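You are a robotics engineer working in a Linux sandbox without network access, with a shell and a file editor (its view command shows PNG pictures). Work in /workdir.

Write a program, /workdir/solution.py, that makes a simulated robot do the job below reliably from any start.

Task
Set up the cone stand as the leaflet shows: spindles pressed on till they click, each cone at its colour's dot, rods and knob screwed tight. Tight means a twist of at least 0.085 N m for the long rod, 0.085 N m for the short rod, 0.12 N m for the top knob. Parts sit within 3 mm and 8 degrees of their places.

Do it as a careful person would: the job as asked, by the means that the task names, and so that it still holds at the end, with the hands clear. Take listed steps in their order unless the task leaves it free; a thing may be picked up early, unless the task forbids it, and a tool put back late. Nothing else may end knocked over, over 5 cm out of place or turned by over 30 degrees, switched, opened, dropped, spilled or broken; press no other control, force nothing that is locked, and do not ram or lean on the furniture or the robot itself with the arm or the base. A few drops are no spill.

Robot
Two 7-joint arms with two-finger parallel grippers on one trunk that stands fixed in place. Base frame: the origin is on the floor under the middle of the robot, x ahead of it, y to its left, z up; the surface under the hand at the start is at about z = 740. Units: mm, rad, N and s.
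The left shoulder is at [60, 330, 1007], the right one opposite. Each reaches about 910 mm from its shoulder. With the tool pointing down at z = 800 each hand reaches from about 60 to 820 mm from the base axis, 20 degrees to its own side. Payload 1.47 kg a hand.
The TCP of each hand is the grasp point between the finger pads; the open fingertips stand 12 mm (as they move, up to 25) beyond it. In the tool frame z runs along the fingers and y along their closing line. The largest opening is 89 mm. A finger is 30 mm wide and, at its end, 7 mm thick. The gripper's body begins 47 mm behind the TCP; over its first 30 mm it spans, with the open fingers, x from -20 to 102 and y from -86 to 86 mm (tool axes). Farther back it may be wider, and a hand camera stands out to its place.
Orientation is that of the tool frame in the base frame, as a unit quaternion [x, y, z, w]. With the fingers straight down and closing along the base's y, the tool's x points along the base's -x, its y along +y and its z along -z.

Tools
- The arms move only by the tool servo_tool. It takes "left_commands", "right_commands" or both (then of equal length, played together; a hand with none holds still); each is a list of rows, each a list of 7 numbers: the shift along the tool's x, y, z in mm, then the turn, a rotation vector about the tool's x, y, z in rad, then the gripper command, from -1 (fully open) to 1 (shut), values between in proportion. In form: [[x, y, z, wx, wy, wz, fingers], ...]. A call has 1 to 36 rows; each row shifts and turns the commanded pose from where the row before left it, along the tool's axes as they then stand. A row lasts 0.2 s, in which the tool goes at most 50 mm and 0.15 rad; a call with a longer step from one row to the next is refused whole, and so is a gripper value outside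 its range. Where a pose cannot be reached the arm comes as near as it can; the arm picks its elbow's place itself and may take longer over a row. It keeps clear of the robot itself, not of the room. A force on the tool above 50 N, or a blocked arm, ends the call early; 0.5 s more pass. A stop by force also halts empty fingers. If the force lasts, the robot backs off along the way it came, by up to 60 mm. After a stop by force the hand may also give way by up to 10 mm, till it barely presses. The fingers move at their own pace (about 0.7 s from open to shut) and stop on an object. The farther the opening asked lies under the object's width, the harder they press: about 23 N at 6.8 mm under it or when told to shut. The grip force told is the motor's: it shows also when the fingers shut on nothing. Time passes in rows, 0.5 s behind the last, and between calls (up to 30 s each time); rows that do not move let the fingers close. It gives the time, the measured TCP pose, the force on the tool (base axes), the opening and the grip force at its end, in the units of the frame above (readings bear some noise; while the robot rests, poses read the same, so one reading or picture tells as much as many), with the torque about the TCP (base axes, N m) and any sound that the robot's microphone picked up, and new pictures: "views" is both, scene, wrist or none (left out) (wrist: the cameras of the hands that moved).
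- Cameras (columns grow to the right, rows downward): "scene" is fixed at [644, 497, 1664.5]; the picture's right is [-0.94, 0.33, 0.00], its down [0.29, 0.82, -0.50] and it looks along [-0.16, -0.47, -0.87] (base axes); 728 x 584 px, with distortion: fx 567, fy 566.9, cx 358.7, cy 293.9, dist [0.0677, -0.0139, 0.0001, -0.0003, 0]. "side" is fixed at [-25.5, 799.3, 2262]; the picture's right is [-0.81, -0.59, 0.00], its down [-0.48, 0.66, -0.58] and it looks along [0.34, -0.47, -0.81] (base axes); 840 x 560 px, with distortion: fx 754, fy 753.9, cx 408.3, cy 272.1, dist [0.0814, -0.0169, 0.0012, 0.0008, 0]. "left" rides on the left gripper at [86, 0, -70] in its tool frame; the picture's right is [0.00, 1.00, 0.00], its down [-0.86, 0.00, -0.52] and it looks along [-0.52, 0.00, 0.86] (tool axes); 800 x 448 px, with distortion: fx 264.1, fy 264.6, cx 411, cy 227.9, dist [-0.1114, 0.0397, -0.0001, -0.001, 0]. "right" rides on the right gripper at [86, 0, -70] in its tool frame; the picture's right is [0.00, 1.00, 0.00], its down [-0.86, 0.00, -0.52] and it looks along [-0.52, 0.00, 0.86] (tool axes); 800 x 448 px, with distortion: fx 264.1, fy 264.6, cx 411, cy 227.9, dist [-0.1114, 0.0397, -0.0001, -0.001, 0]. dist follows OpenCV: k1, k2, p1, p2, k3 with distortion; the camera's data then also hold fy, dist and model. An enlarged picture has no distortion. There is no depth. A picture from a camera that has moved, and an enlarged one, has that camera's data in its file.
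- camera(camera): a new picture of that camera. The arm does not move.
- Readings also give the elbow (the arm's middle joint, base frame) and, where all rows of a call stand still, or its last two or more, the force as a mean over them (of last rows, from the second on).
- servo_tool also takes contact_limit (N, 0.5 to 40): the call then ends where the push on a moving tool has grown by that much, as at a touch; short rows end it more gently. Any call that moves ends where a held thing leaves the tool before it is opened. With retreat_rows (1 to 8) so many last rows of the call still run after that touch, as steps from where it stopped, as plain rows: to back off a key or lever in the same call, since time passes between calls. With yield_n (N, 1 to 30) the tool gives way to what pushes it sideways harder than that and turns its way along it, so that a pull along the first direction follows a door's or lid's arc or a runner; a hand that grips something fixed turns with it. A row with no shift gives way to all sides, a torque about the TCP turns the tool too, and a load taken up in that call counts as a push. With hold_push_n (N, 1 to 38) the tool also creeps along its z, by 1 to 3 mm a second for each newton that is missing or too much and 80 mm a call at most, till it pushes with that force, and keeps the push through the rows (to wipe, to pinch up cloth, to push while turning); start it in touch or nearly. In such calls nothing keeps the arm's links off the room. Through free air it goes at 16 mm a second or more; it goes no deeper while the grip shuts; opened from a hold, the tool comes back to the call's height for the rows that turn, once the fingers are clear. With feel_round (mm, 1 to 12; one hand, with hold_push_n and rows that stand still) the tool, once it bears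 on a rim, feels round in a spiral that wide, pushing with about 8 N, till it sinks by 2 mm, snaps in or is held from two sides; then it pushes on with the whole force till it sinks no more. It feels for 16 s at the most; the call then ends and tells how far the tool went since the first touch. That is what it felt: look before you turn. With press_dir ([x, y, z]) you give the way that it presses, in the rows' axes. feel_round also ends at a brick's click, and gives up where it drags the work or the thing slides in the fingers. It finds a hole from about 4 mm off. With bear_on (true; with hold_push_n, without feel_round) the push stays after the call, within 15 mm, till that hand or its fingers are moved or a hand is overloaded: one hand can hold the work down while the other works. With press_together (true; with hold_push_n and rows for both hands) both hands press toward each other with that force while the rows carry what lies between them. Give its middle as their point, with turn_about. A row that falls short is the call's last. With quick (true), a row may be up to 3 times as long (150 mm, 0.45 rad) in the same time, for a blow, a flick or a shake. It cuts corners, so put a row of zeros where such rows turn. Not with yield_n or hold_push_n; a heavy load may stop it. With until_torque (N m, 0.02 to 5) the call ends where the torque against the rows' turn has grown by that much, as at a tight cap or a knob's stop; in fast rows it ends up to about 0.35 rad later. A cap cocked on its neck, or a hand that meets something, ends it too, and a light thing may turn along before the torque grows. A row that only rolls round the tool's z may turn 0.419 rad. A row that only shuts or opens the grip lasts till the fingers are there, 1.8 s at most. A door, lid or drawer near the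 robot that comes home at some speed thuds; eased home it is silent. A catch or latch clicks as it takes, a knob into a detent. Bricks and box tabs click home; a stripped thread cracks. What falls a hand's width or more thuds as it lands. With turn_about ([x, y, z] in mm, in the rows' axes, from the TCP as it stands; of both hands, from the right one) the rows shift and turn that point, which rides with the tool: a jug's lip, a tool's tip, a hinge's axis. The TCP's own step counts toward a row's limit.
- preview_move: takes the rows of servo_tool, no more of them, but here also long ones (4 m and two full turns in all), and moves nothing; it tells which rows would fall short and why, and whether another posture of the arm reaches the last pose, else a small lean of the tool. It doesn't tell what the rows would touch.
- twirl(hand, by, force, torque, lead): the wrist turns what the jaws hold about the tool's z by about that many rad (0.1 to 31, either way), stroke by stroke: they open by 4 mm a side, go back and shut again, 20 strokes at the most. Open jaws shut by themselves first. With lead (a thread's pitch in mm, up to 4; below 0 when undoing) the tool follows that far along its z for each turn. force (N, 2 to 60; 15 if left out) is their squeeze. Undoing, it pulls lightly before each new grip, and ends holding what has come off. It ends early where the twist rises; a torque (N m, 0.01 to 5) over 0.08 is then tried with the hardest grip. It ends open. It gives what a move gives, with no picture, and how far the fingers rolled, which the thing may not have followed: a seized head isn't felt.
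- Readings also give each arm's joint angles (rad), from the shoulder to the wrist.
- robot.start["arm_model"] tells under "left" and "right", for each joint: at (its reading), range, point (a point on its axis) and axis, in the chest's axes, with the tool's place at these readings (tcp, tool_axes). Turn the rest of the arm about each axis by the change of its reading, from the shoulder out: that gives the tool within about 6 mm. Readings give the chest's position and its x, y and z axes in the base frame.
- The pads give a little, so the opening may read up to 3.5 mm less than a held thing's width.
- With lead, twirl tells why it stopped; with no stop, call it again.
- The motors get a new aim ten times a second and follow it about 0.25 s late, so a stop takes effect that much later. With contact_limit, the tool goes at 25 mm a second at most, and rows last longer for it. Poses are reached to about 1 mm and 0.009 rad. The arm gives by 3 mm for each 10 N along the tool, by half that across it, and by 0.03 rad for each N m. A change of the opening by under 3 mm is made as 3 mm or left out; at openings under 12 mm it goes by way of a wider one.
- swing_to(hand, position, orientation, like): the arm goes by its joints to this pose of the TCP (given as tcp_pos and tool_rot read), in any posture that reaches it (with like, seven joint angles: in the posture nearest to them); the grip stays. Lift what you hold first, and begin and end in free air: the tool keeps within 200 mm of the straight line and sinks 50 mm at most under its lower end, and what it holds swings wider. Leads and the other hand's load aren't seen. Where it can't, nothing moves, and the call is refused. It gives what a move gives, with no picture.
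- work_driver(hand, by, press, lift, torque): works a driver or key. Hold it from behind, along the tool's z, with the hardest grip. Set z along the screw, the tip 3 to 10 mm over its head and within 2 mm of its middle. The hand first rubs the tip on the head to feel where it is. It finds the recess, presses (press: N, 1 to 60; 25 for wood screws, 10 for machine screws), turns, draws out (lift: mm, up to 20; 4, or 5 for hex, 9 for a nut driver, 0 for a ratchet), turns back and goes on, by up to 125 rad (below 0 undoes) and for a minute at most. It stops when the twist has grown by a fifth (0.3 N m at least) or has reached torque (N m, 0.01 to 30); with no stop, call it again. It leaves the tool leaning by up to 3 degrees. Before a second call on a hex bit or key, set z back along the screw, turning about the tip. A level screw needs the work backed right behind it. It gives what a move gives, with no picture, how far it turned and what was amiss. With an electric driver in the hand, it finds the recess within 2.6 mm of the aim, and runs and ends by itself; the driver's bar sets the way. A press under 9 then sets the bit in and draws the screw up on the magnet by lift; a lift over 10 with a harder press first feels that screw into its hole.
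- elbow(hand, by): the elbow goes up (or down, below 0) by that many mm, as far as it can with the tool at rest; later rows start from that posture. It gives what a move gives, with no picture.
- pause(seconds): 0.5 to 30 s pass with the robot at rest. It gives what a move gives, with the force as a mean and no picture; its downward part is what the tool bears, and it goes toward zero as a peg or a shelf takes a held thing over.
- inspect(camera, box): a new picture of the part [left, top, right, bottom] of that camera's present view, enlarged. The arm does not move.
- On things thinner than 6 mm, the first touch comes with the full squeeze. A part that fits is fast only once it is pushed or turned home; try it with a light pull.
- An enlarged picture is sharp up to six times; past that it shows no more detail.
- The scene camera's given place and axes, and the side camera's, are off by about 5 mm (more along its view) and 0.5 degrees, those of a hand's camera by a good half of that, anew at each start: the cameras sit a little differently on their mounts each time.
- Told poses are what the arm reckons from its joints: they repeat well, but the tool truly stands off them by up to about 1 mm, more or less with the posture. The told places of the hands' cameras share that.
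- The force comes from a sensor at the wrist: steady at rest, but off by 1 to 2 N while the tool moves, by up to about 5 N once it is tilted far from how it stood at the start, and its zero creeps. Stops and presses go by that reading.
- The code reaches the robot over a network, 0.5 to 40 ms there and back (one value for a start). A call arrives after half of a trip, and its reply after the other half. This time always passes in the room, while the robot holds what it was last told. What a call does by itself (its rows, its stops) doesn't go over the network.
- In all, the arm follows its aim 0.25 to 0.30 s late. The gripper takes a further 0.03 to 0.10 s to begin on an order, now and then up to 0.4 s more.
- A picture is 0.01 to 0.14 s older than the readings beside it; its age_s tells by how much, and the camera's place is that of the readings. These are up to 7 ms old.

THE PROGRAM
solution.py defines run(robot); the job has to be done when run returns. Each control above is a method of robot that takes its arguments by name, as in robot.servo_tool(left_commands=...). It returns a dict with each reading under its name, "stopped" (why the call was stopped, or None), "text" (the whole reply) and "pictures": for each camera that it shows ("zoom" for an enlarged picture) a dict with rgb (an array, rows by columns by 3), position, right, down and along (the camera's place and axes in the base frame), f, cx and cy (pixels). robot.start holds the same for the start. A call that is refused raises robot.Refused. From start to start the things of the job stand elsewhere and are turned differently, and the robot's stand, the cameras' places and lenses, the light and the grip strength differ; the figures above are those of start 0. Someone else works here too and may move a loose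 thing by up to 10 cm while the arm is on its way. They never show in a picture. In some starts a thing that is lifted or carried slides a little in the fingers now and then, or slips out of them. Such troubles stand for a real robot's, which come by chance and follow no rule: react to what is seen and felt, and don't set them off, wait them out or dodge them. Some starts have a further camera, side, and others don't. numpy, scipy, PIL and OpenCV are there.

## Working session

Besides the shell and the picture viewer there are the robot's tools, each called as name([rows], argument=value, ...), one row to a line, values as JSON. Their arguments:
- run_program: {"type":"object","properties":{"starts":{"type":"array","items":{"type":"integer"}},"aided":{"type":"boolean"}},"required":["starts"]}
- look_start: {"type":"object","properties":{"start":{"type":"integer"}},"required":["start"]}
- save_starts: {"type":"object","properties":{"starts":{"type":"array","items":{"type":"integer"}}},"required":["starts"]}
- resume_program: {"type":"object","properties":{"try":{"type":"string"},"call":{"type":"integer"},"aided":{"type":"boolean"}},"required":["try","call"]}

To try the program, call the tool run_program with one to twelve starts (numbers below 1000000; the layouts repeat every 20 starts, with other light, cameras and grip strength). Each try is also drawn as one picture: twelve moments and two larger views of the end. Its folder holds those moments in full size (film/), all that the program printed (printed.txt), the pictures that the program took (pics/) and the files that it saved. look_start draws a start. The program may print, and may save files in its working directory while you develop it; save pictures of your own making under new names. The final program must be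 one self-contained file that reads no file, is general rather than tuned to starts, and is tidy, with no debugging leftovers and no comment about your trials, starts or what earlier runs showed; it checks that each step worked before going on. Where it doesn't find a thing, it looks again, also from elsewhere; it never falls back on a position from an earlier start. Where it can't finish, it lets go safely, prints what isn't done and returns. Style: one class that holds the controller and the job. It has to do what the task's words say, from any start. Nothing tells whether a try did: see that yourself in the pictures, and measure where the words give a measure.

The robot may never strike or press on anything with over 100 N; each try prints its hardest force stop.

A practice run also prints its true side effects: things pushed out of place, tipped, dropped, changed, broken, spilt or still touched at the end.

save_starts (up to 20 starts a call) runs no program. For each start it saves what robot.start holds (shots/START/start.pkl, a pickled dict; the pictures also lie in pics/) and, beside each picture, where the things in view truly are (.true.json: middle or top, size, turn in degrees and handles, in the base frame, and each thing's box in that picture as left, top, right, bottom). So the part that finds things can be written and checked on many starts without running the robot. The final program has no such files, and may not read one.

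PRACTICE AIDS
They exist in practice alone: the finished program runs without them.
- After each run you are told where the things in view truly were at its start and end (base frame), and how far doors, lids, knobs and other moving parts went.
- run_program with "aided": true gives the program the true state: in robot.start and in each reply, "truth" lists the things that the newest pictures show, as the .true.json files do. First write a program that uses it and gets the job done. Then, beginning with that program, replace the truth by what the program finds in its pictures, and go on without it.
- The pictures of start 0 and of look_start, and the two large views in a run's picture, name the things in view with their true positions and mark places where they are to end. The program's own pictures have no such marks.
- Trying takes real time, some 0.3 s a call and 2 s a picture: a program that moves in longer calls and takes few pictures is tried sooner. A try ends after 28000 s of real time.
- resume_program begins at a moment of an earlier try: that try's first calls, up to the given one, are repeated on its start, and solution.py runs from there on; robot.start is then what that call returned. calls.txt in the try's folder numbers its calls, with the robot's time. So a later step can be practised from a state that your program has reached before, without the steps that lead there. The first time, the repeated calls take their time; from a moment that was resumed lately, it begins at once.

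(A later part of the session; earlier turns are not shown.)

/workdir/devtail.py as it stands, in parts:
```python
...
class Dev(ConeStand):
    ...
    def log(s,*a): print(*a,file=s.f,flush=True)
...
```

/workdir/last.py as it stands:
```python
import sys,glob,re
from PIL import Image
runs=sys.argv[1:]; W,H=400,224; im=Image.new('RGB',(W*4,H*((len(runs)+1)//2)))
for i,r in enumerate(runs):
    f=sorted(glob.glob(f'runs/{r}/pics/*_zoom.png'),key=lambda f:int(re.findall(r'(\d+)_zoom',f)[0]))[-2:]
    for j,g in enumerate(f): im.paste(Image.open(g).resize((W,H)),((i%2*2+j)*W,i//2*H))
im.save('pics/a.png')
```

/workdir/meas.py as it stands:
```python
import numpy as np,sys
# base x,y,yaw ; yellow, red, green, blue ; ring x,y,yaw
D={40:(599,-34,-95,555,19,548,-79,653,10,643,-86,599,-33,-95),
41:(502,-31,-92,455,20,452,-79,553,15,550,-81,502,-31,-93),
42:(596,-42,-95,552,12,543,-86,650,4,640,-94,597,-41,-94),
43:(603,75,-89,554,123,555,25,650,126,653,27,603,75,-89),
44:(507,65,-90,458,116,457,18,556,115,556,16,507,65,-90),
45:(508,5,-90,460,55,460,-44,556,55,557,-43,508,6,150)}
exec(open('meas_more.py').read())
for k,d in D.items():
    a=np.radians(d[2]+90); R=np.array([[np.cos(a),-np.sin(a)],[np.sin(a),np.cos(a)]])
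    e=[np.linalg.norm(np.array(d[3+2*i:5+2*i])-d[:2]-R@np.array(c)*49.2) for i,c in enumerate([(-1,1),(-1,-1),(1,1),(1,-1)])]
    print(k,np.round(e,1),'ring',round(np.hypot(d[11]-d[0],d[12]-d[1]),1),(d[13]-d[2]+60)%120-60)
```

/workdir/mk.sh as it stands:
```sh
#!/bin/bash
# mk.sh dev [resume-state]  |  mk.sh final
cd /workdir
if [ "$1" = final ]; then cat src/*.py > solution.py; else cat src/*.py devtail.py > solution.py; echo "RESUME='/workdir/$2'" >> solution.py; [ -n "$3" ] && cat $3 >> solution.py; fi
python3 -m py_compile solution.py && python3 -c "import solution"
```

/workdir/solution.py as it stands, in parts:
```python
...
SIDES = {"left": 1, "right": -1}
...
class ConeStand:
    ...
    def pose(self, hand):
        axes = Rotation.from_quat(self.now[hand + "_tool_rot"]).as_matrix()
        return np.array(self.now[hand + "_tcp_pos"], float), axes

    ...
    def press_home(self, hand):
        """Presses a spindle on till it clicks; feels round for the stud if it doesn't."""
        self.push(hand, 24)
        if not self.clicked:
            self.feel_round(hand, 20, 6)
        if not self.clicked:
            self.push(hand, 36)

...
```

run_program(starts=[53,54,55,56,57,58,59], aided=false)

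```text
start 53: the program ran to its end; ended at 1632 s after 1202 calls; force stops 0; side effects: none; picture: runs/038_start53/film.png
truly, at the start (base frame, mm): cone stand base middle [499.0, 16.0, 752.0], turned -89.0 degrees; cone pad middle [319.0, 414.0, 750.0], turned -88.0 degrees; cone holder middle [399.0, 417.0, 763.0], turned -88.0 degrees; yellow thread cone middle [611.0, -294.0, 787.0], turned 118.0 degrees; cone pad middle [322.0, 336.0, 750.0], turned -88.0 degrees; cone holder middle [477.0, 242.0, 763.0], turned 27.0 degrees; red thread cone middle [517.0, -148.0, 793.0], turned -90.0 degrees; cone pad middle [324.0, 258.0, 750.0], turned -88.0 degrees; cone holder middle [404.0, 261.0, 763.0], turned -88.0 degrees; green thread cone middle [517.0, -382.0, 793.0], turned -90.0 degrees; cone pad middle [327.0, 180.0, 750.0], turned -88.0 degrees; cone holder middle [407.0, 183.0, 763.0], turned -88.0 degrees; blue thread cone middle [611.0, -201.0, 787.0], turned -96.0 degrees; thread guide ring middle [392.0, -349.0, 755.0], turned 165.0 degrees; cone spindle middle [469.0, 419.0, 775.0], turned -88.0 degrees; cone spindle middle [561.0, 361.0, 746.0], turned 120.0 degrees
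truly, at the end (base frame, mm): cone stand base middle [499.0, 16.0, 752.0], turned -89.0 degrees; cone pad middle [449.0, 64.0, 758.0], turned 61.0 degrees; cone holder middle [449.0, 64.0, 783.0], turned -132.0 degrees; yellow thread cone middle [450.0, 65.0, 810.0], turned 109.0 degrees; cone pad middle [547.0, 65.0, 758.0], turned -118.0 degrees; cone holder middle [547.0, 65.0, 783.0], turned 8.0 degrees; red thread cone middle [450.0, -34.0, 810.0], turned -100.0 degrees; cone pad middle [548.0, -32.0, 758.0], turned -121.0 degrees; cone holder middle [451.0, -34.0, 783.0], turned -118.0 degrees; green thread cone middle [546.0, 65.0, 810.0], turned -66.0 degrees; cone pad middle [451.0, -33.0, 758.0], turned -137.0 degrees; cone holder middle [549.0, -32.0, 783.0], turned -116.0 degrees; blue thread cone middle [548.0, -31.0, 810.0], turned -26.0 degrees; thread guide ring middle [499.0, 16.0, 920.0], turned 151.0 degrees; cone spindle middle [547.0, 66.0, 783.0], turned -132.0 degrees; cone spindle middle [450.0, -34.0, 783.0], turned 143.0 degrees
Trouble: the cone slid in the fingers.
The cone stand is set up.

start 54: the program ran to its end; ended at 1550 s after 1139 calls; force stops 0; side effects: none; picture: runs/038_start54/film.png
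truly, at the start (base frame, mm): cone stand base middle [498.0, -125.0, 752.0], turned -88.0 degrees; cone pad middle [349.0, 267.0, 750.0], turned -91.0 degrees; cone holder middle [429.0, 265.0, 763.0], turned -91.0 degrees; yellow thread cone middle [601.0, -453.0, 787.0], turned -165.0 degrees; cone pad middle [347.0, 189.0, 750.0], turned -91.0 degrees; cone holder middle [428.0, 94.0, 763.0], turned 81.0 degrees; red thread cone middle [572.0, -284.0, 787.0], turned -101.0 degrees; cone pad middle [345.0, 111.0, 750.0], turned -91.0 degrees; cone holder middle [599.0, 95.0, 757.0], turned 110.0 degrees; green thread cone middle [465.0, -547.0, 793.0], turned -88.0 degrees; cone pad middle [344.0, 33.0, 750.0], turned -91.0 degrees; cone holder middle [424.0, 31.0, 763.0], turned -91.0 degrees; blue thread cone middle [660.0, -363.0, 787.0], turned -176.0 degrees; thread guide ring middle [318.0, -505.0, 755.0], turned -88.0 degrees; cone spindle middle [499.0, 263.0, 775.0], turned -91.0 degrees; cone spindle middle [623.0, 227.0, 746.0], turned 132.0 degrees
truly, at the end (base frame, mm): cone stand base middle [498.0, -125.0, 752.0], turned -88.0 degrees; cone pad middle [448.0, -77.0, 758.0], turned -120.0 degrees; cone holder middle [448.0, -78.0, 783.0], turned -133.0 degrees; yellow thread cone middle [449.0, -78.0, 810.0], turned -166.0 degrees; cone pad middle [549.0, -173.0, 758.0], turned -71.0 degrees; cone holder middle [549.0, -173.0, 783.0], turned 51.0 degrees; red thread cone middle [451.0, -175.0, 810.0], turned -101.0 degrees; cone pad middle [546.0, -75.0, 758.0], turned -62.0 degrees; cone holder middle [451.0, -175.0, 783.0], turned 90.0 degrees; green thread cone middle [544.0, -75.0, 810.0], turned -158.0 degrees; cone pad middle [451.0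, -176.0, 758.0], turned -165.0 degrees; cone holder middle [545.0, -75.0, 783.0], turned -91.0 degrees; blue thread cone middle [549.0, -172.0, 810.0], turned -76.0 degrees; thread guide ring middle [498.0, -126.0, 920.0], turned -89.0 degrees; cone spindle middle [548.0, -173.0, 783.0], turned -129.0 degrees; cone spindle middle [546.0, -75.0, 783.0], turned 132.0 degrees
Trouble: the pad isn't where it was.
The cone stand is set up.

start 55: the program ran to its end; ended at 1861 s after 1383 calls; force stops 0; side effects: none; picture: runs/038_start55/film.png
truly, at the start (base frame, mm): cone stand base middle [598.0, -41.0, 752.0], turned -94.0 degrees; cone pad middle [452.0, 377.0, 750.0], turned -94.0 degrees; cone holder middle [511.0, 363.0, 763.0], turned 103.0 degrees; yellow thread cone middle [624.0, -359.0, 793.0], turned -91.0 degrees; cone pad middle [447.0, 299.0, 750.0], turned -94.0 degrees; cone holder middle [700.0, 225.0, 757.0], turned -39.0 degrees; red thread cone middle [630.0, -217.0, 793.0], turned -90.0 degrees; cone pad middle [432.0, 226.0, 750.0], turned -128.0 degrees; cone holder middle [610.0, 324.0, 763.0], turned 169.0 degrees; green thread cone middle [622.0, -437.0, 793.0], turned -91.0 degrees; cone pad middle [436.0, 143.0, 750.0], turned -94.0 degrees; cone holder middle [513.0, 159.0, 763.0], turned -99.0 degrees; blue thread cone middle [625.0, -281.0, 793.0], turned -91.0 degrees; thread guide ring middle [478.0, -387.0, 755.0], turned -91.0 degrees; cone spindle middle [687.0, 369.0, 746.0], turned 8.0 degrees; cone spindle middle [576.0, 273.0, 752.0], turned -13.0 degrees
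truly, at the end (base frame, mm): cone stand base middle [598.0, -41.0, 752.0], turned -94.0 degrees; cone pad middle [553.0, 12.0, 758.0], turned 156.0 degrees; cone holder middle [553.0, 11.0, 783.0], turned 73.0 degrees; yellow thread cone middle [553.0, 10.0, 810.0], turned -81.0 degrees; cone pad middle [650.0, 5.0, 758.0], turned -125.0 degrees; cone holder middle [651.0, 4.0, 783.0], turned -70.0 degrees; red thread cone middle [546.0, -86.0, 810.0], turned -91.0 degrees; cone pad middle [643.0, -94.0, 758.0], turned -98.0 degrees; cone holder middle [546.0, -86.0, 783.0], turned -160.0 degrees; green thread cone middle [651.0, 4.0, 810.0], turned -160.0 degrees; cone pad middle [545.0, -86.0, 758.0], turned -154.0 degrees; cone holder middle [643.0, -93.0, 783.0], turned -130.0 degrees; blue thread cone middle [643.0, -94.0, 810.0], turned -70.0 degrees; thread guide ring middle [598.0, -42.0, 920.0], turned -93.0 degrees; cone spindle middle [553.0, 12.0, 783.0], turned 106.0 degrees; cone spindle middle [650.0, 4.0, 783.0], turned 114.0 degrees
Trouble: the spindle slipped out of the fingers.
Trouble: the fingers missed the holder.
The cone stand is set up.

start 56: the program ran to its end; ended at 1509 s after 1092 calls; force stops 0; side effects: none; picture: runs/038_start56/film.png
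truly, at the start (base frame, mm): cone stand base middle [551.0, -30.0, 752.0], turned -84.0 degrees; cone pad middle [405.0, 362.0, 750.0], turned -90.0 degrees; cone holder middle [485.0, 362.0, 763.0], turned -90.0 degrees; yellow thread cone middle [524.0, -365.0, 793.0], turned 109.0 degrees; cone pad middle [405.0, 284.0, 750.0], turned -90.0 degrees; cone holder middle [574.0, 283.0, 763.0], turned 75.0 degrees; red thread cone middle [647.0, -200.0, 787.0], turned -92.0 degrees; cone pad middle [405.0, 206.0, 750.0], turned -90.0 degrees; cone holder middle [497.0, 215.0, 763.0], turned 10.0 degrees; green thread cone middle [546.0, -440.0, 793.0], turned -86.0 degrees; cone pad middle [405.0, 128.0, 750.0], turned -90.0 degrees; cone holder middle [485.0, 128.0, 763.0], turned -90.0 degrees; blue thread cone middle [525.0, -256.0, 793.0], turned 151.0 degrees; thread guide ring middle [398.0, -404.0, 755.0], turned -86.0 degrees; cone spindle middle [629.0, 366.0, 746.0], turned 118.0 degrees; cone spindle middle [631.0, 277.0, 746.0], turned 151.0 degrees
truly, at the end (base frame, mm): cone stand base middle [551.0, -30.0, 752.0], turned -84.0 degrees; cone pad middle [497.0, 14.0, 758.0], turned 140.0 degrees; cone holder middle [498.0, 13.0, 783.0], turned -130.0 degrees; yellow thread cone middle [498.0, 14.0, 810.0], turned 129.0 degrees; cone pad middle [595.0, 24.0, 758.0], turned -120.0 degrees; cone holder middle [508.0, -83.0, 783.0], turned 45.0 degrees; red thread cone middle [508.0, -83.0, 810.0], turned -91.0 degrees; cone pad middle [605.0, -73.0, 758.0], turned -60.0 degrees; cone holder middle [595.0, 24.0, 783.0], turned -11.0 degrees; green thread cone middle [596.0, 25.0, 810.0], turned -146.0 degrees; cone pad middle [508.0, -84.0,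 758.0], turned -150.0 degrees; cone holder middle [605.0, -73.0, 783.0], turned -109.0 degrees; blue thread cone middle [604.0, -74.0, 810.0], turned -109.0 degrees; thread guide ring middle [551.0, -29.0, 920.0], turned -84.0 degrees; cone spindle middle [605.0, -73.0, 783.0], turned 131.0 degrees; cone spindle middle [595.0, 24.0, 783.0], turned 132.0 degrees
The cone stand is set up.

start 57: the program ran to its end; ended at 1892 s after 1377 calls; force stops 0; side effects: none; picture: runs/038_start57/film.png
truly, at the start (base frame, mm): cone stand base middle [607.0, 15.0, 752.0], turned -90.0 degrees; cone pad middle [484.0, 421.0, 750.0], turned -86.0 degrees; cone holder middle [554.0, 420.0, 763.0], turned -19.0 degrees; yellow thread cone middle [704.0, -298.0, 787.0], turned 157.0 degrees; cone pad middle [455.0, 334.0, 750.0], turned -90.0 degrees; cone holder middle [710.0, 257.0, 757.0], turned 53.0 degrees; red thread cone middle [585.0, -177.0, 793.0], turned -84.0 degrees; cone pad middle [455.0, 256.0, 750.0], turned -90.0 degrees; cone holder middle [565.0, 366.0, 763.0], turned -85.0 degrees; green thread cone middle [578.0, -356.0, 793.0], turned -138.0 degrees; cone pad middle [455.0, 178.0, 750.0], turned -90.0 degrees; cone holder middle [529.0, 192.0, 763.0], turned 72.0 degrees; blue thread cone middle [704.0, -212.0, 787.0], turned -37.0 degrees; thread guide ring middle [454.0, -373.0, 755.0], turned -79.0 degrees; cone spindle middle [663.0, 407.0, 746.0], turned -33.0 degrees; cone spindle middle [709.0, 360.0, 746.0], turned 67.0 degrees
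truly, at the end (base frame, mm): cone stand base middle [604.0, 16.0, 752.0], turned -89.0 degrees; cone pad middle [557.0, -34.0, 758.0], turned 146.0 degrees; cone holder middle [555.0, 63.0, 783.0], turned -59.0 degrees; yellow thread cone middle [555.0, 64.0, 810.0], turned 149.0 degrees; cone pad middle [653.0, 66.0, 758.0], turned -109.0 degrees; cone holder middle [653.0, 65.0, 783.0], turned 51.0 degrees; red thread cone middle [557.0, -36.0, 810.0], turned -94.0 degrees; cone pad middle [655.0, -32.0, 758.0], turned -118.0 degrees; cone holder middle [557.0, -35.0, 783.0], turned -73.0 degrees; green thread cone middle [653.0, 65.0, 810.0], turned 140.0 degrees; cone pad middle [554.0, 64.0, 758.0], turned -98.0 degrees; cone holder middle [654.0, -33.0, 783.0], turned 52.0 degrees; blue thread cone middle [655.0, -32.0, 810.0], turned 53.0 degrees; thread guide ring middle [605.0, 15.0, 920.0], turned -89.0 degrees; cone spindle middle [554.0, 63.0, 783.0], turned 125.0 degrees; cone spindle middle [556.0, -34.0, 783.0], turned -26.0 degrees
Trouble: the spindle slipped out of the fingers.
Trouble: the fingers met something beside the cone.
The cone stand is set up.

start 58: the program ran to its end; ended at 1676 s after 1235 calls; force stops 1, the hardest at 50 N; side effects: none; picture: runs/038_start58/film.png
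truly, at the start (base frame, mm): cone stand base middle [503.0, 63.0, 752.0], turned -91.0 degrees; cone pad middle [336.0, 457.0, 750.0], turned -87.0 degrees; cone holder middle [416.0, 462.0, 763.0], turned -87.0 degrees; yellow thread cone middle [482.0, -254.0, 793.0], turned -91.0 degrees; cone pad middle [340.0, 379.0, 750.0], turned -87.0 degrees; cone holder middle [435.0, 372.0, 763.0], turned 87.0 degrees; red thread cone middle [606.0, -156.0, 787.0], turned 34.0 degrees; cone pad middle [345.0, 301.0, 750.0], turned -87.0 degrees; cone holder middle [437.0, 283.0, 763.0], turned 24.0 degrees; green thread cone middle [480.0, -332.0, 793.0], turned -91.0 degrees; cone pad middle [349.0, 224.0, 750.0], turned -87.0 degrees; cone holder middle [416.0, 216.0, 763.0], turned -123.0 degrees; blue thread cone middle [484.0, -176.0, 793.0], turned -91.0 degrees; thread guide ring middle [336.0, -282.0, 755.0], turned -91.0 degrees; cone spindle middle [595.0, 483.0, 746.0], turned 118.0 degrees; cone spindle middle [478.0, 412.0, 752.0], turned 21.0 degrees
truly, at the end (base frame, mm): cone stand base middle [502.0, 62.0, 752.0], turned -91.0 degrees; cone pad middle [453.0, 113.0, 758.0], turned 13.0 degrees; cone holder middle [552.0, 110.0, 783.0], turned -117.0 degrees; yellow thread cone middle [453.0, 112.0, 810.0], turned 67.0 degrees; cone pad middle [552.0, 110.0, 758.0], turned -106.0 degrees; cone holder middle [453.0, 112.0, 783.0], turned 47.0 degrees; red thread cone middle [453.0, 13.0, 810.0], turned 24.0 degrees; cone pad middle [550.0, 13.0, 758.0], turned -116.0 degrees; cone holder middle [452.0, 14.0, 783.0], turned -5.0 degrees; green thread cone middle [553.0, 110.0, 810.0], turned -176.0 degrees; cone pad middle [452.0, 14.0, 758.0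], turned -137.0 degrees; cone holder middle [550.0, 13.0, 783.0], turned -154.0 degrees; blue thread cone middle [550.0, 14.0, 810.0], turned -11.0 degrees; thread guide ring middle [502.0, 63.0, 920.0], turned -91.0 degrees; cone spindle middle [552.0, 111.0, 783.0], turned 125.0 degrees; cone spindle middle [454.0, 112.0, 783.0], turned 151.0 degrees
Trouble: the cone slipped out of the fingers.
The cone stand is set up.

start 59: the program ran to its end; ended at 1605 s after 1152 calls; force stops 1, the hardest at 50 N; side effects: none; picture: runs/038_start59/film.png
truly, at the start (base frame, mm): cone stand base middle [556.0, -77.0, 752.0], turned -86.0 degrees; cone pad middle [399.0, 316.0, 750.0], turned -92.0 degrees; cone holder middle [460.0, 333.0, 763.0], turned -83.0 degrees; yellow thread cone middle [583.0, -392.0, 793.0], turned -178.0 degrees; cone pad middle [397.0, 238.0, 750.0], turned -92.0 degrees; cone holder middle [626.0, 150.0, 757.0], turned -1.0 degrees; red thread cone middle [607.0, -237.0, 793.0], turned -90.0 degrees; cone pad middle [394.0, 160.0, 750.0], turned -92.0 degrees; cone holder middle [456.0, 238.0, 763.0], turned 1.0 degrees; green thread cone middle [589.0, -465.0, 793.0], turned 179.0 degrees; cone pad middle [392.0, 82.0, 750.0], turned -92.0 degrees; cone holder middle [458.0, 126.0, 763.0], turned -82.0 degrees; blue thread cone middle [576.0, -306.0, 793.0], turned 178.0 degrees; thread guide ring middle [464.0, -425.0, 755.0], turned -90.0 degrees; cone spindle middle [539.0, 322.0, 754.0], turned 85.0 degrees; cone spindle middle [529.0, 264.0, 752.0], turned 89.0 degrees
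truly, at the end (base frame, mm): cone stand base middle [556.0, -76.0, 752.0], turned -86.0 degrees; cone pad middle [505.0, -30.0, 758.0], turned 39.0 degrees; cone holder middle [504.0, -31.0, 783.0], turned -123.0 degrees; yellow thread cone middle [504.0, -30.0, 810.0], turned -178.0 degrees; cone pad middle [602.0, -24.0, 758.0], turned -62.0 degrees; cone holder middle [602.0, -24.0, 783.0], turned -11.0 degrees; red thread cone middle [511.0, -128.0, 810.0], turned -110.0 degrees; cone pad middle [608.0, -121.0, 758.0], turned -71.0 degrees; cone holder middle [511.0, -128.0, 783.0], turned -38.0 degrees; green thread cone middle [602.0, -25.0, 810.0], turned 139.0 degrees; cone pad middle [511.0, -128.0, 758.0], turned -162.0 degrees; cone holder middle [609.0, -121.0, 783.0], turned -112.0 degrees; blue thread cone middle [609.0, -121.0, 810.0], turned -103.0 degrees; thread guide ring middle [557.0, -76.0, 920.0], turned -85.0 degrees; cone spindle middle [511.0, -129.0, 783.0], turned 112.0 degrees; cone spindle middle [602.0, -24.0, 783.0], turned 121.0 degrees
The cone stand is set up.
```

```bash
cd /workdir; for s in 58 59; do echo == $s; awk '{print $4}' runs/038_start$s/calls.txt | sort | uniq -c; awk 'NF>4' runs/038_start$s/calls.txt | head -5; done; cat > meas_more.py <<'E'
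D={53:(499,16,-89,450,65,450,-34,546,65,548,-31,499,16,151),
54:(498,-125,-88,449,-78,451,-175,544,-75,549,-172,498,-126,-89),
55:(598,-41,-94,553,10,546,-86,651,4,643,-94,598,-42,-93),
56:(551,-30,-84,498,14,508,-83,596,25,604,-74,551,-29,-84),
57:(604,16,-89,555,64,557,-36,653,65,655,-32,605,15,-89),
58:(502,62,-91,453,112,453,13,553,110,550,14,502,63,-91),
59:(556,-76,-86,504,-30,511,-128,602,-25,609,-121,557,-76,-85)}
E
python3 meas.py; export OMP_NUM_THREADS=1;  python3 fine.py 038_start{53..56} > o0.txt 2>&1 & python3 fine.py 038_start{57..59} > o1.txt 2>&1; wait; cat o0.txt o1.txt | grep -v Warn | cut -c1-42; python3 last.py 038_start{53..59}
```

```text
== 58
    148 inspect
    139 pause
    587 servo_tool
    361 swing_to
== 59
    121 inspect
    107 pause
    632 servo_tool
    292 swing_to
53 [1.2 0.7 1.7 1.7] ring 0.0 0
54 [1.9 1.  1.7 0.5] ring 1.0 -1
55 [1.6 0.8 0.8 0.8] ring 1.0 1
56 [1.1 1.3 1.5 1.1] ring 1.0 0
57 [1.1 2.4 1.2 1. ] ring 1.4 0
58 [0.7 1.2 1.  2.1] ring 1.0 0
59 [0.6 0.8 1.6 0.8] ring 1.0 1
038_start53 G Y R B [0.8 1.  0.2 1.1] [[-0
038_start54 G Y R B [0.8 0.7 0.9 1. ] [[-0
038_start55 G Y R B [0.7 1.2 0.4 0.2] [[0.
038_start56 G Y R B [1.7 0.6 0.6 1. ] [[1.
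038_start57 G Y R B [0.1 0.8 1.4 0.5] [[0.
038_start58 G Y R B [1.5 0.6 1.1 1.3] [[1.
038_start59 G Y R B [0.6 1.3 1.  0.6] [[0.
```

View /workdir/pics/a.png

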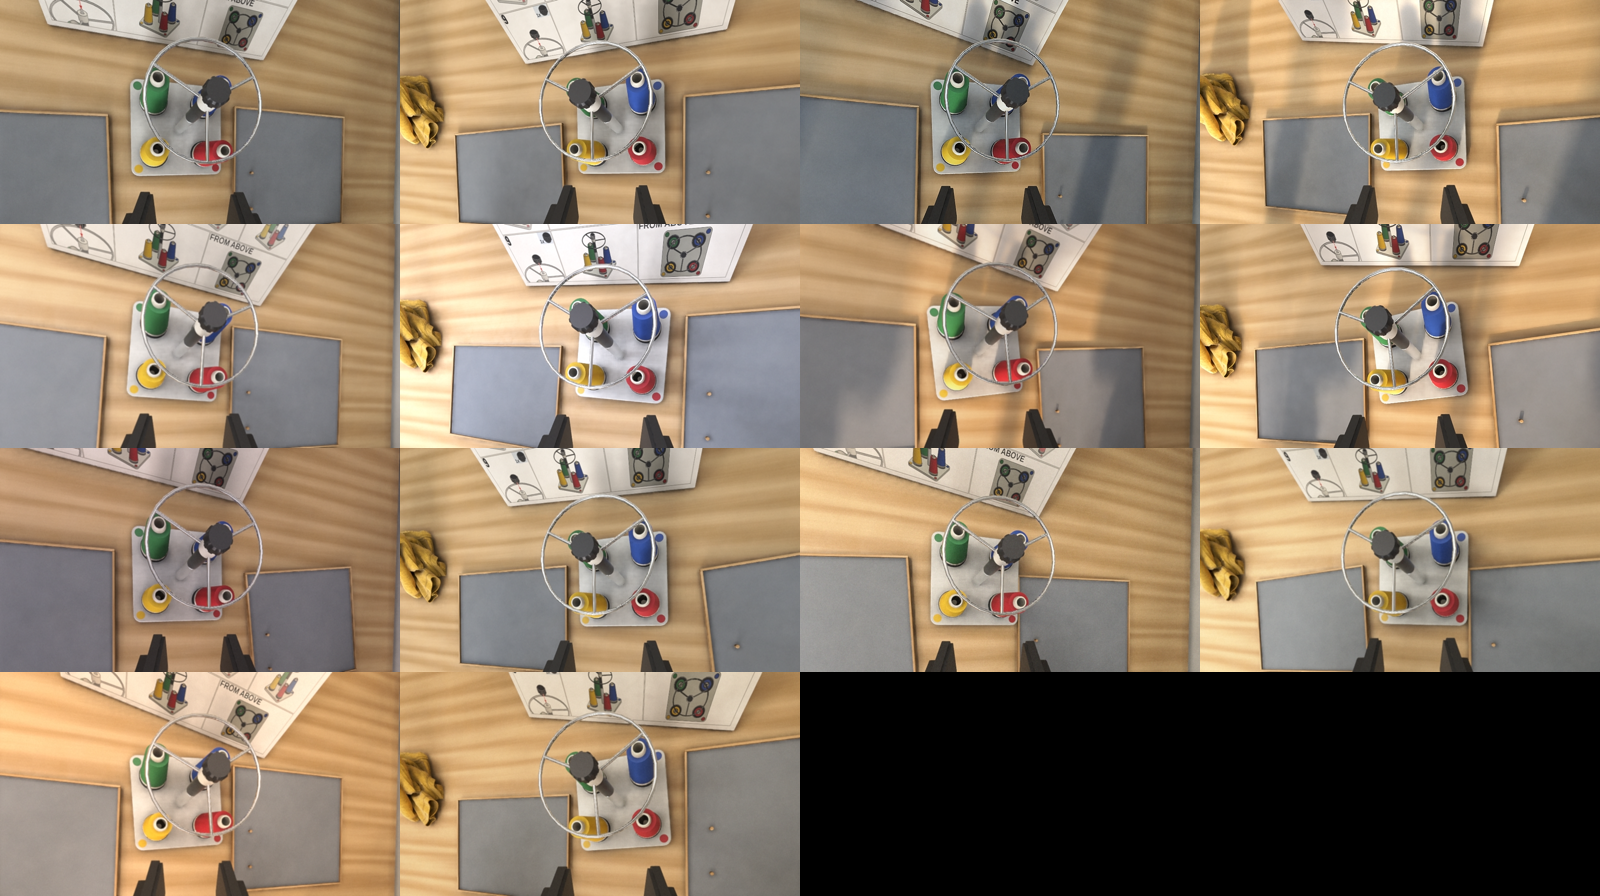

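```bash
cd /workdir; ./mk.sh dev "" x0.py; cat lg
```

```text
#!/bin/bash
# lg run [from] [to] : log lines between call numbers, compact
awk -v a=${2:-0} -v b=${3:-99999} '$1~/^[0-9]+$/{n=$1} n>=a&&n<=b' /workdir/runs/$1/log.txt | sed -E 's/stopped in row/STOP/; s/, /,/g' | cut -c1-${W:-170}
```

run_program(starts=[58,59], aided=true)

```text
start 58: the program ran to its end; ended at 1786 s after 1338 calls; force stops 0; side effects: none; picture: runs/039_start58/film.png
truly, at the start (base frame, mm): cone stand base middle [503.0, 63.0, 752.0], turned -91.0 degrees; cone pad middle [336.0, 457.0, 750.0], turned -87.0 degrees; cone holder middle [416.0, 462.0, 763.0], turned -87.0 degrees; yellow thread cone middle [482.0, -254.0, 793.0], turned -91.0 degrees; cone pad middle [340.0, 379.0, 750.0], turned -87.0 degrees; cone holder middle [435.0, 372.0, 763.0], turned 87.0 degrees; red thread cone middle [606.0, -156.0, 787.0], turned 34.0 degrees; cone pad middle [345.0, 301.0, 750.0], turned -87.0 degrees; cone holder middle [437.0, 283.0, 763.0], turned 24.0 degrees; green thread cone middle [480.0, -332.0, 793.0], turned -91.0 degrees; cone pad middle [349.0, 224.0, 750.0], turned -87.0 degrees; cone holder middle [416.0, 216.0, 763.0], turned -123.0 degrees; blue thread cone middle [484.0, -176.0, 793.0], turned -91.0 degrees; thread guide ring middle [336.0, -282.0, 755.0], turned -91.0 degrees; cone spindle middle [595.0, 483.0, 746.0], turned 118.0 degrees; cone spindle middle [478.0, 412.0, 752.0], turned 21.0 degrees
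truly, at the end (base frame, mm): cone stand base middle [502.0, 62.0, 752.0], turned -91.0 degrees; cone pad middle [454.0, 112.0, 758.0], turned 65.0 degrees; cone holder middle [454.0, 112.0, 783.0], turned -141.0 degrees; yellow thread cone middle [455.0, 112.0, 810.0], turned -112.0 degrees; cone pad middle [552.0, 110.0, 758.0], turned -107.0 degrees; cone holder middle [453.0, 14.0, 783.0], turned 37.0 degrees; red thread cone middle [453.0, 13.0, 810.0], turned 24.0 degrees; cone pad middle [550.0, 13.0, 758.0], turned -116.0 degrees; cone holder middle [552.0, 110.0, 783.0], turned 9.0 degrees; green thread cone middle [551.0, 109.0, 810.0], turned -171.0 degrees; cone pad middle [452.0, 14.0, 758.0], turned -136.0 degrees; cone holder middle [550.0, 13.0, 783.0], turned -153.0 degrees; blue thread cone middle [551.0, 14.0, 810.0], turned 15.0 degrees; thread guide ring middle [503.0, 62.0, 920.0], turned -91.0 degrees; cone spindle middle [552.0, 111.0, 783.0], turned 125.0 degrees; cone spindle middle [454.0, 112.0, 783.0], turned 154.0 degrees
Trouble: the holder isn't where it was.
Trouble: the cone slipped out of the fingers.
The cone stand is set up.
calls 1338 views 190 real 1179

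start 59: the program ran to its end; ended at 1582 s after 1147 calls; force stops 0; side effects: none; picture: runs/039_start59/film.png
truly, at the start (base frame, mm): cone stand base middle [556.0, -77.0, 752.0], turned -86.0 degrees; cone pad middle [399.0, 316.0, 750.0], turned -92.0 degrees; cone holder middle [460.0, 333.0, 763.0], turned -83.0 degrees; yellow thread cone middle [583.0, -392.0, 793.0], turned -178.0 degrees; cone pad middle [397.0, 238.0, 750.0], turned -92.0 degrees; cone holder middle [626.0, 150.0, 757.0], turned -1.0 degrees; red thread cone middle [607.0, -237.0, 793.0], turned -90.0 degrees; cone pad middle [394.0, 160.0, 750.0], turned -92.0 degrees; cone holder middle [456.0, 238.0, 763.0], turned 1.0 degrees; green thread cone middle [589.0, -465.0, 793.0], turned 179.0 degrees; cone pad middle [392.0, 82.0, 750.0], turned -92.0 degrees; cone holder middle [458.0, 126.0, 763.0], turned -82.0 degrees; blue thread cone middle [576.0, -306.0, 793.0], turned 178.0 degrees; thread guide ring middle [464.0, -425.0, 755.0], turned -90.0 degrees; cone spindle middle [539.0, 322.0, 754.0], turned 85.0 degrees; cone spindle middle [529.0, 264.0, 752.0], turned 89.0 degrees
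truly, at the end (base frame, mm): cone stand base middle [556.0, -77.0, 752.0], turned -86.0 degrees; cone pad middle [504.0, -31.0, 758.0], turned -41.0 degrees; cone holder middle [504.0, -31.0, 783.0], turned -118.0 degrees; yellow thread cone middle [504.0, -30.0, 810.0], turned -178.0 degrees; cone pad middle [602.0, -24.0, 758.0], turned -62.0 degrees; cone holder middle [602.0, -24.0, 783.0], turned -12.0 degrees; red thread cone middle [512.0, -129.0, 810.0], turned -20.0 degrees; cone pad middle [608.0, -122.0, 758.0], turned -73.0 degrees; cone holder middle [511.0, -128.0, 783.0], turned -35.0 degrees; green thread cone middle [601.0, -24.0, 810.0], turned 109.0 degrees; cone pad middle [510.0, -129.0, 758.0], turned -161.0 degrees; cone holder middle [608.0, -121.0, 783.0], turned -113.0 degrees; blue thread cone middle [608.0, -120.0, 810.0], turned -102.0 degrees; thread guide ring middle [556.0, -77.0, 920.0], turned -85.0 degrees; cone spindle middle [511.0, -129.0, 783.0], turned 102.0 degrees; cone spindle middle [601.0, -24.0, 783.0], turned 108.0 degrees
The cone stand is set up.
calls 1147 views 134 real 1048
```

```bash
cd /workdir; ./mk.sh final; cat > top.py <<'E'
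import sys,re,numpy as np
out=[]
for run in sys.argv[1:]:
    step=''
    for l in open(f'runs/{run}/log.txt'):
        if l.startswith('====='): step=l[6:40].strip()
        m=re.search(r' F (\[[^\]]*\])',l)
        if m:
            f=np.linalg.norm(eval(m.group(1)))
            if f>(33 if 'spindle' in step and 'o 7' in l or 'o 6' in l else 20): out.append((f,run,step,l.strip()[:130]))
for o in sorted(out,reverse=True)[:14]: print('%.0f'%o[0],*o[1:])
E
python3 top.py 039_start58 039_start59 $(cd runs; ls -d 034_* 028_*); grep -h -i "force" runs/0{2,3}*/log.txt | grep -v FORCED | cut -c1-200 | head
```

```text
42 028_start3 2693 knob real 2033 2699 swing r [603.7, 85.3, 871.9] F [-18.3, -15.1, 35.0] Tz 0.43 o 36.8 j [0.6, 0.8, 0.0, 1.1, -0.0, 1.1, -0.1] t 3341 stops so fa
35 028_start3 2539 knob real 1906 2543 swing r [616.6, 68.0, 884.7] F [3.8, -24.3, 24.6] Tz -0.27 o 32.8 j [0.6, 0.8, 0.0, 1.1, 0.0, 1.2, -0.5] t 3158
28 028_start3 2088 knob real 1536 2094 swing r [593.2, 12.0, 850.8] F [-9.2, -21.9, 14.1] Tz 0.38 o 33.2 j [0.6, 0.6, 0.0, 1.5, 0.0, 0.9, 0.2] t 2629
20 028_start3 2850 knob real 2162 2855 swing r [618.5, 73.0, 844.8] F [-11.2, -15.5, 6.6] Tz 0.59 o 32.8 j [0.6, 0.7, 0.0, 1.5, 0.0, 0.7, -0.2] t 3517 stops so far:
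179 servo r [602.6, -43.3, 814.5] F [-0.3, -0.6, 0.1] Tz -0.02 o 7.9 j -0.033 t 224 cont=4 stopped in row 9 (right hand): the force on the 
151 servo l [555.1, -85.4, 816.5] F [-0.1, 0.8, 0.2] Tz 0.01 o 8.0 j 0.014 t 189 cont=4 stopped in row 8 (left hand): the force on the t
155 servo l [560.0, -89.1, 790.5] F [-0.5, 1.9, 1.1] Tz 0.0 o 7.6 j 0.024 t 211 hold=32 heard: snap stops so far: 1, the hardest at 50 N stopped in row 6 (left hand): the force on the t
216 servo l [554.6, 13.2, 818.4] F [0.2, 1.1, 0.5] Tz 0.0 o 7.6 j 0.045 t 281 cont=4 stops so far: 1, the hardest at 50 N stopped in row 8 (left hand): the force on the t
270 servo r [457.5, -85.0, 818.4] F [-0.8, -0.2, 0.0] Tz -0.01 o 7.6 j 0.021 t 348 cont=4 stops so far: 1, the hardest at 50 N stopped in row 8 (right hand): the force on the 
324 servo l [448.8, 10.5, 810.4] F [0.2, 0.6, -0.2] Tz -0.04 o 7.6 j 1.609 t 419 cont=4 stops so far: 1, the hardest at 50 N stopped in row 9 (left hand): the force on the t
357 servo r [556.2, -85.0, 788.0] F [-0.8, 0.2, -0.1] Tz 0.01 o 51.9 j -0.063 t 467 cont=4 stops so far: 1, the hardest at 50 N stopped in row 24 (right hand): the force on the
358 servo r [556.2, -84.9, 787.9] F [-0.6, 0.3, 0.3] Tz 0.01 o 51.9 j -0.063 t 468 cont=4 stops so far: 1, the hardest at 50 N stopped in row 3 (right hand): the force on the 
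384 servo r [554.8, 12.3, 777.1] F [-0.8, -0.1, 0.2] Tz -0.01 o 51.9 j -0.082 t 521 cont=4 stops so far: 1, the hardest at 50 N stopped in row 26 (right hand): the force on the
416 servo l [456.3, -84.4, 777.6] F [0.2, 0.8, 0.1] Tz 0.01 o 51.9 j -0.049 t 561 cont=4 stops so far: 1, the hardest at 50 N stopped in row 25 (left hand): the force on the 
```

```bash
cd /workdir; cat > seq.py <<'E'
import sys
run,a,b=sys.argv[1],int(sys.argv[2]),int(sys.argv[3]); t0=0; out=[]
for l in open(f'runs/{run}/calls.txt'):
    n,t,_,tool=l.split()[:4]; n=int(n); t=float(t)
    if a<=n<=b: out.append({'inspect':f'\n[{n}]','swing_to':'w','pause':'.'}.get(tool,' %.1f'%(t-t0)))
    t0=t
print(''.join(out))
E
python3 seq.py 038_start59 120 460
```

```text
[120]ww.
[124]ww. 1.2wwww.
[134] 1.4
[136] 1.2 0.9w. 0.7 0.8 0.8 3.4 1.2 2.1ww. 1.4ww.
[154] 1.2
[156] 1.2 0.9 0.8 0.7 3.8 1.2 1.2 1.1www.ww.
[172]
[173] 0.9 0.8 0.7 1.9 0.8 0.8 0.8 0.7 0.8 0.8 0.8 0.8 0.7 0.8 0.8 0.8 0.7 1.0 1.6wwww. 1.3www.
[203] 1.2
[205] 1.2 0.9w. 0.8 0.9 0.8 3.1 1.0 2.2www. 0.8ww.
[224] 1.2
[226] 1.2 0.9 0.8 0.8 3.8 0.9 1.0 1.2www.ww.
[242]
[243] 0.9 0.8 0.8 1.7 0.8 0.8 0.8 0.8 0.7 0.8 0.8 0.8 0.7 0.8 0.8 0.8 0.8 0.7 1.0 1.6wwww. 1.3www.
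[274] 1.2
[276] 1.2 1.0w. 0.8 0.8 0.8 3.4 0.9 2.2wwww. 1.6ww.
[296] 1.2
[298] 1.2 0.9 0.8 0.7 3.8 1.2 1.0 1.1www.ww.
[314]
[315] 0.9 0.8 0.8 2.1 0.8 0.8 0.8 0.7 0.8 0.8 0.8 0.8 0.9 1.6wwww. 0.8wwww.
[341] 1.2
[343] 1.3 1.1w. 0.8 3.1 1.0 2.2wwww. 0.8ww.
[361] 1.2
[363] 1.2 0.9 0.8 1.0 3.6 0.9 1.0 1.2www.w.
[378]
[379] 0.9 0.8 0.8 1.6 0.8 0.8 0.7 0.8 0.8 0.8 0.8 0.7 0.8 0.8 0.8 0.7 0.8 0.8 0.8 0.8 0.7 0.8 0.8 0.8 0.7 0.8 0.8 0.8 0.6 0.8 0.8 0.8 0.8 0.7 0.8 0.8 0.8 0.8 0.7 0.8 0.8 9.4 1.0 1.9 4.4www.
[429] 0.9 0.7 0.8 3.0 1.7 2.2wwww.
[441]
[442] 0.8 0.8 0.8 4.1 1.0 1.3 1.0 1.4
[451] 4.3wwwww.
[459] 0.9
```

```bash
cd /workdir; python3 seq.py 038_start58 124 440 | awk 'length>60'; sed -n 380,426p runs/038_start59/calls.txt | awk '{printf "%s:%s ",$1,$2}'; echo; for r in runs/03[678]_*; do python3 seq.py $(basename $r) 0 9999 | grep -E '^\[[0-9]+\]( [0-9.]+){3,5}( 0\.[6-9]){9,}' | head -4 | awk -v r=$r '{printf "%s n=%d  ",$1,NF-1} END{print r}'; done
```

```text
[144] 0.9 0.8 0.7 1.9 0.7 1.6 1.5 0.8 0.7 0.8 0.8 0.7 0.8 0.7 0.8 0.8 0.7 1.0 1.5 2.6wwwww.
[211] 1.0 0.8 0.7 2.0 0.8 0.8 0.7 0.8 0.7 0.8 0.7 0.8 0.7 0.8 1.1 1.6wwwww. 0.8wwww.
[280] 1.0 0.7 0.8 1.9 0.7 0.8 0.7 0.8 0.7 0.8 0.8 0.8 0.8 0.7 0.8 0.9 1.6wwww. 0.8www.
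[349] 0.9 0.8 0.7 2.1 0.8 0.7 0.8 0.7 0.8 0.8 0.7 0.8 0.7 1.0 1.5wwwww. 1.2www.
380:449.9 381:450.7 382:451.5 383:453.1 384:453.9 385:454.7 386:455.4 387:456.2 388:457.0 389:457.8 390:458.6 391:459.3 392:460.1 393:460.9 394:461.7 395:462.4 396:463.2 397:464.0 398:464.8 399:465.6 400:466.3 401:467.1 402:467.9 403:468.7 404:469.4 405:470.2 406:471.0 407:471.8 408:472.4 409:473.2 410:474.0 411:474.8 412:475.6 413:476.3 414:477.1 415:477.9 416:478.7 417:479.5 418:480.2 419:481.0 420:481.8 421:491.2 422:492.2 423:494.1 424:498.5 425:499.8 426:501.1 
[145] n=19  [183] n=18  [245] n=19  [315] n=16  runs/036_start40
[302] n=15  [366] n=15  runs/036_start41
[171] n=17  [209] n=17  [269] n=16  [472] n=16  runs/036_start42
[179] n=18  [249] n=19  [321] n=16  [391] n=17  runs/036_start43
[144] n=20  [212] n=21  runs/036_start44
[139] n=19  [311] n=16  [374] n=19  [442] n=20  runs/036_start45
[175] n=20  [246] n=21  [317] n=19  [386] n=20  runs/037_start46
[144] n=17  [210] n=17  [248] n=17  [311] n=16  runs/037_start47
[173] n=16  [241] n=17  [365] n=16  runs/037_start48
[171] n=20  [242] n=18  [311] n=19  [380] n=16  runs/037_start49
[173] n=17  [240] n=17  [308] n=16  [397] n=17  runs/037_start50
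[145] n=17  [214] n=17  [275] n=19  [477] n=15  runs/037_start51
[175] n=17  [271] n=19  runs/037_start52
[143] n=20  [313] n=18  runs/038_start53
[144] n=17  [209] n=16  runs/038_start54
[171] n=16  [371] n=21  [442] n=18  [509] n=20  runs/038_start55
[174] n=17  [243] n=17  [313] n=19  [382] n=16  runs/038_start56
[321] n=18  [391] n=23  [463] n=16  [532] n=20  runs/038_start57
[211] n=17  [280] n=18  [349] n=16  runs/038_start58
[173] n=20  [243] n=21  [315] n=15  [379] n=45  runs/038_start59
```

```bash
cd /workdir; cat src/*.py > solution.py; cat >> solution.py <<'E'

class P(ConeStand):
    def call(s,tool,**k):
        r=super().call(tool,**k); h=s.h
        print(r[h+'_tcp_pos'],r[h+'_ft_force'],r[h+'_opening'],(r['stopped'] or '')[:60],[l for l in r['text'].split('\n') if l.startswith(('heard','stops'))] or '')
        return r
def run(robot):
    s=P.__new__(P); s.robot=robot; s.now=dict(robot.start); s.h=h=min(SIDES,key=lambda h:s.now[h+'_tcp_pos'][2])
    s.jaws={k:1.0 for k in SIDES}; s.aim={k:s.pose(k) for k in SIDES}; s.holds={k:None for k in SIDES}; s.clicked=False
    print(h,s.now[h+'_tcp_pos'],s.now[h+'_ft_force'],s.now[h+'_opening'],s.pose(h)[1][:,2].round(2),[l for l in s.now['text'].split('\n') if l.startswith(('heard','stop'))])
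    if s.now['clock']>400: s.press_home(h)
E
python3 -c "import solution"
```

```text
(no output)
```

resume_program(try="038_start59", call=383)

```text
start 59: the program ran to its end; ended at 497 s after 35 calls; force stops 0; side effects: cone spindle2 is still touched; picture: runs/040_start59/film.png
truly, at the start (base frame, mm): cone stand base middle [556.0, -77.0, 752.0], turned -86.0 degrees; cone pad middle [399.0, 316.0, 750.0], turned -92.0 degrees; cone holder middle [460.0, 333.0, 763.0], turned -83.0 degrees; yellow thread cone middle [583.0, -392.0, 793.0], turned -178.0 degrees; cone pad middle [397.0, 238.0, 750.0], turned -92.0 degrees; cone holder middle [626.0, 150.0, 757.0], turned -1.0 degrees; red thread cone middle [607.0, -237.0, 793.0], turned -90.0 degrees; cone pad middle [394.0, 160.0, 750.0], turned -92.0 degrees; cone holder middle [456.0, 238.0, 763.0], turned 1.0 degrees; green thread cone middle [589.0, -465.0, 793.0], turned 179.0 degrees; cone pad middle [392.0, 82.0, 750.0], turned -92.0 degrees; cone holder middle [458.0, 126.0, 763.0], turned -82.0 degrees; blue thread cone middle [576.0, -306.0, 793.0], turned 178.0 degrees; thread guide ring middle [464.0, -425.0, 755.0], turned -90.0 degrees; cone spindle middle [539.0, 322.0, 754.0], turned 85.0 degrees; cone spindle middle [529.0, 264.0, 752.0], turned 89.0 degrees
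truly, at the end (base frame, mm): cone stand base middle [556.0, -77.0, 752.0], turned -86.0 degrees; cone pad middle [399.0, 316.0, 750.0], turned -92.0 degrees; cone holder middle [460.0, 333.0, 763.0], turned -83.0 degrees; yellow thread cone middle [583.0, -392.0, 793.0], turned -178.0 degrees; cone pad middle [397.0, 238.0, 750.0], turned -92.0 degrees; cone holder middle [626.0, 150.0, 757.0], turned -1.0 degrees; red thread cone middle [607.0, -237.0, 793.0], turned -90.0 degrees; cone pad middle [394.0, 160.0, 750.0], turned -92.0 degrees; cone holder middle [456.0, 238.0, 763.0], turned 1.0 degrees; green thread cone middle [589.0, -465.0, 793.0], turned 179.0 degrees; cone pad middle [392.0, 82.0, 750.0], turned -92.0 degrees; cone holder middle [458.0, 126.0, 763.0], turned -82.0 degrees; blue thread cone middle [576.0, -306.0, 793.0], turned 178.0 degrees; thread guide ring middle [464.0, -425.0, 755.0], turned -90.0 degrees; cone spindle middle [511.0, -129.0, 783.0], turned 112.0 degrees; cone spindle middle [601.0, -24.0, 783.0], turned 121.0 degrees
right [502.7, -31.3, 820.2] [-0.1, 0.7, 0.3] 8.1 [-0.   -0.01 -1.  ] ["stopped in row 6 (right hand): the force on the tool changed by as much as was asked; the commanded pose now lies on the row's line, as far along as the tool got"]
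[502.8, -31.3, 820.2] [-0.8, 0.2, 2.5] 8.1  
[502.6, -31.3, 820.2] [-0.9, 0.0, 5.1] 8.1  
[503.0, -31.1, 820.2] [-2.6, -1.2, 7.9] 8.1  
[502.8, -31.1, 820.2] [-1.6, -1.1, 9.8] 8.1  
[502.9, -31.2, 820.2] [-2.4, -0.6, 11.4] 8.1  
[502.8, -31.3, 820.2] [-2.2, -0.7, 14.0] 8.1  
[502.9, -31.2, 820.1] [-2.4, -0.8, 15.3] 8.1  
[503.0, -31.3, 819.0] [-1.7, -0.4, 16.3] 8.1  
[502.2, -31.7, 817.5] [-1.1, -0.4, 15.9] 8.1  
[502.0, -32.0, 815.9] [-1.4, -0.1, 15.6] 8.1  
[502.0, -31.8, 813.1] [-1.8, -0.5, 14.7] 8.1  
[502.2, -31.6, 812.5] [-2.1, -1.8, 16.4] 8.1  
[502.4, -31.5, 810.9] [-1.8, -0.8, 15.5] 8.1  
[502.4, -31.8, 809.4] [-1.9, -1.0, 16.0] 8.1  
[502.3, -31.6, 808.5] [-1.9, -0.7, 16.7] 8.1  
[502.1, -31.9, 806.9] [-2.0, -0.3, 15.6] 8.1  
[501.9, -31.9, 804.4] [-2.4, -0.6, 15.0] 8.1  
[502.2, -31.7, 803.4] [-2.4, -1.8, 16.0] 8.1  
[501.4, -31.9, 799.9] [-2.9, -1.0, 14.0] 8.1  
[501.7, -31.8, 799.7] [-4.0, -1.8, 16.2] 8.1  
[503.6, -31.3, 793.9] [2.7, 2.1, 6.1] 7.8  
[503.6, -31.2, 793.8] [1.7, 0.6, 8.9] 7.8  
[503.5, -31.2, 793.7] [2.5, 0.9, 10.1] 7.8  
[503.5, -31.2, 793.7] [1.8, 0.4, 12.0] 7.8  
[503.6, -31.2, 793.6] [0.2, -0.6, 15.8] 7.8  
[503.5, -31.2, 793.6] [1.1, -0.3, 16.7] 7.8  
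[503.6, -31.2, 793.5] [-0.5, -1.4, 20.3] 7.8  
[503.6, -31.2, 793.4] [0.3, -1.0, 21.3] 7.8  
[503.7, -31.4, 793.2] [1.1, 0.2, 22.1] 7.8  
[503.8, -31.3, 792.8] [0.4, -1.4, 24.8] 7.8  
[504.2, -30.8, 793.1] [2.1, 1.6, 0.0] 7.8  
[506.5, -29.2, 791.7] [-8.1, -12.1, 11.0] 7.8  
[506.8, -29.1, 791.5] [-8.3, -12.0, 12.8] 7.8  
[506.8, -29.1, 790.8] [-8.2, -12.2, 14.6] 7.8  ['heard: snap']
[506.9, -29.1, 790.8] [-8.3, -11.9, 11.6] 7.8
```

```bash
cd /workdir; cat > solution.py <<'E'
def run(robot):
    print('\n'.join(l[:260] for l in robot.start['text'].split('\n') if l.startswith(('heard','stop','left_tcp','right_tcp','left_ft_f','right_ft_f','left_open','right_open'))))
E
```

```text
(no output)
```

resume_program(try="038_start59", call=408)

```text
start 59: the program ran to its end; ended at 472 s after 0 calls; force stops 1, the hardest at 50 N; side effects: cone spindle2 is still touched; picture: runs/041_start59/film.png
truly, at the start (base frame, mm): cone stand base middle [556.0, -77.0, 752.0], turned -86.0 degrees; cone pad middle [399.0, 316.0, 750.0], turned -92.0 degrees; cone holder middle [460.0, 333.0, 763.0], turned -83.0 degrees; yellow thread cone middle [583.0, -392.0, 793.0], turned -178.0 degrees; cone pad middle [397.0, 238.0, 750.0], turned -92.0 degrees; cone holder middle [626.0, 150.0, 757.0], turned -1.0 degrees; red thread cone middle [607.0, -237.0, 793.0], turned -90.0 degrees; cone pad middle [394.0, 160.0, 750.0], turned -92.0 degrees; cone holder middle [456.0, 238.0, 763.0], turned 1.0 degrees; green thread cone middle [589.0, -465.0, 793.0], turned 179.0 degrees; cone pad middle [392.0, 82.0, 750.0], turned -92.0 degrees; cone holder middle [458.0, 126.0, 763.0], turned -82.0 degrees; blue thread cone middle [576.0, -306.0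, 793.0], turned 178.0 degrees; thread guide ring middle [464.0, -425.0, 755.0], turned -90.0 degrees; cone spindle middle [539.0, 322.0, 754.0], turned 85.0 degrees; cone spindle middle [529.0, 264.0, 752.0], turned 89.0 degrees
truly, at the end (base frame, mm): cone stand base middle [556.0, -77.0, 752.0], turned -86.0 degrees; cone pad middle [399.0, 316.0, 750.0], turned -92.0 degrees; cone holder middle [460.0, 333.0, 763.0], turned -83.0 degrees; yellow thread cone middle [583.0, -392.0, 793.0], turned -178.0 degrees; cone pad middle [397.0, 238.0, 750.0], turned -92.0 degrees; cone holder middle [626.0, 150.0, 757.0], turned -1.0 degrees; red thread cone middle [607.0, -237.0, 793.0], turned -90.0 degrees; cone pad middle [394.0, 160.0, 750.0], turned -92.0 degrees; cone holder middle [456.0, 238.0, 763.0], turned 1.0 degrees; green thread cone middle [589.0, -465.0, 793.0], turned 179.0 degrees; cone pad middle [392.0, 82.0, 750.0], turned -92.0 degrees; cone holder middle [458.0, 126.0, 763.0], turned -82.0 degrees; blue thread cone middle [576.0, -306.0, 793.0], turned 178.0 degrees; thread guide ring middle [464.0, -425.0, 755.0], turned -90.0 degrees; cone spindle middle [511.0, -129.0, 783.0], turned 112.0 degrees; cone spindle middle [601.0, -24.0, 783.0], turned 121.0 degrees
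left_tcp_pos: [400.0, 370.1, 1060.4]
left_ft_force: [-0.4, -0.6, 0.6]
left_opening: 32.9
right_tcp_pos: [503.4, -31.4, 793.7]
right_ft_force: [0.7, 0.9, -0.2]
right_opening: 8.1
stops so far: 1, the hardest at 50 N
stopped in row 1 (right hand): the force on the tool passed its limit at 50 N (the readings are from after the stop); the commanded pose is now the measured one
```

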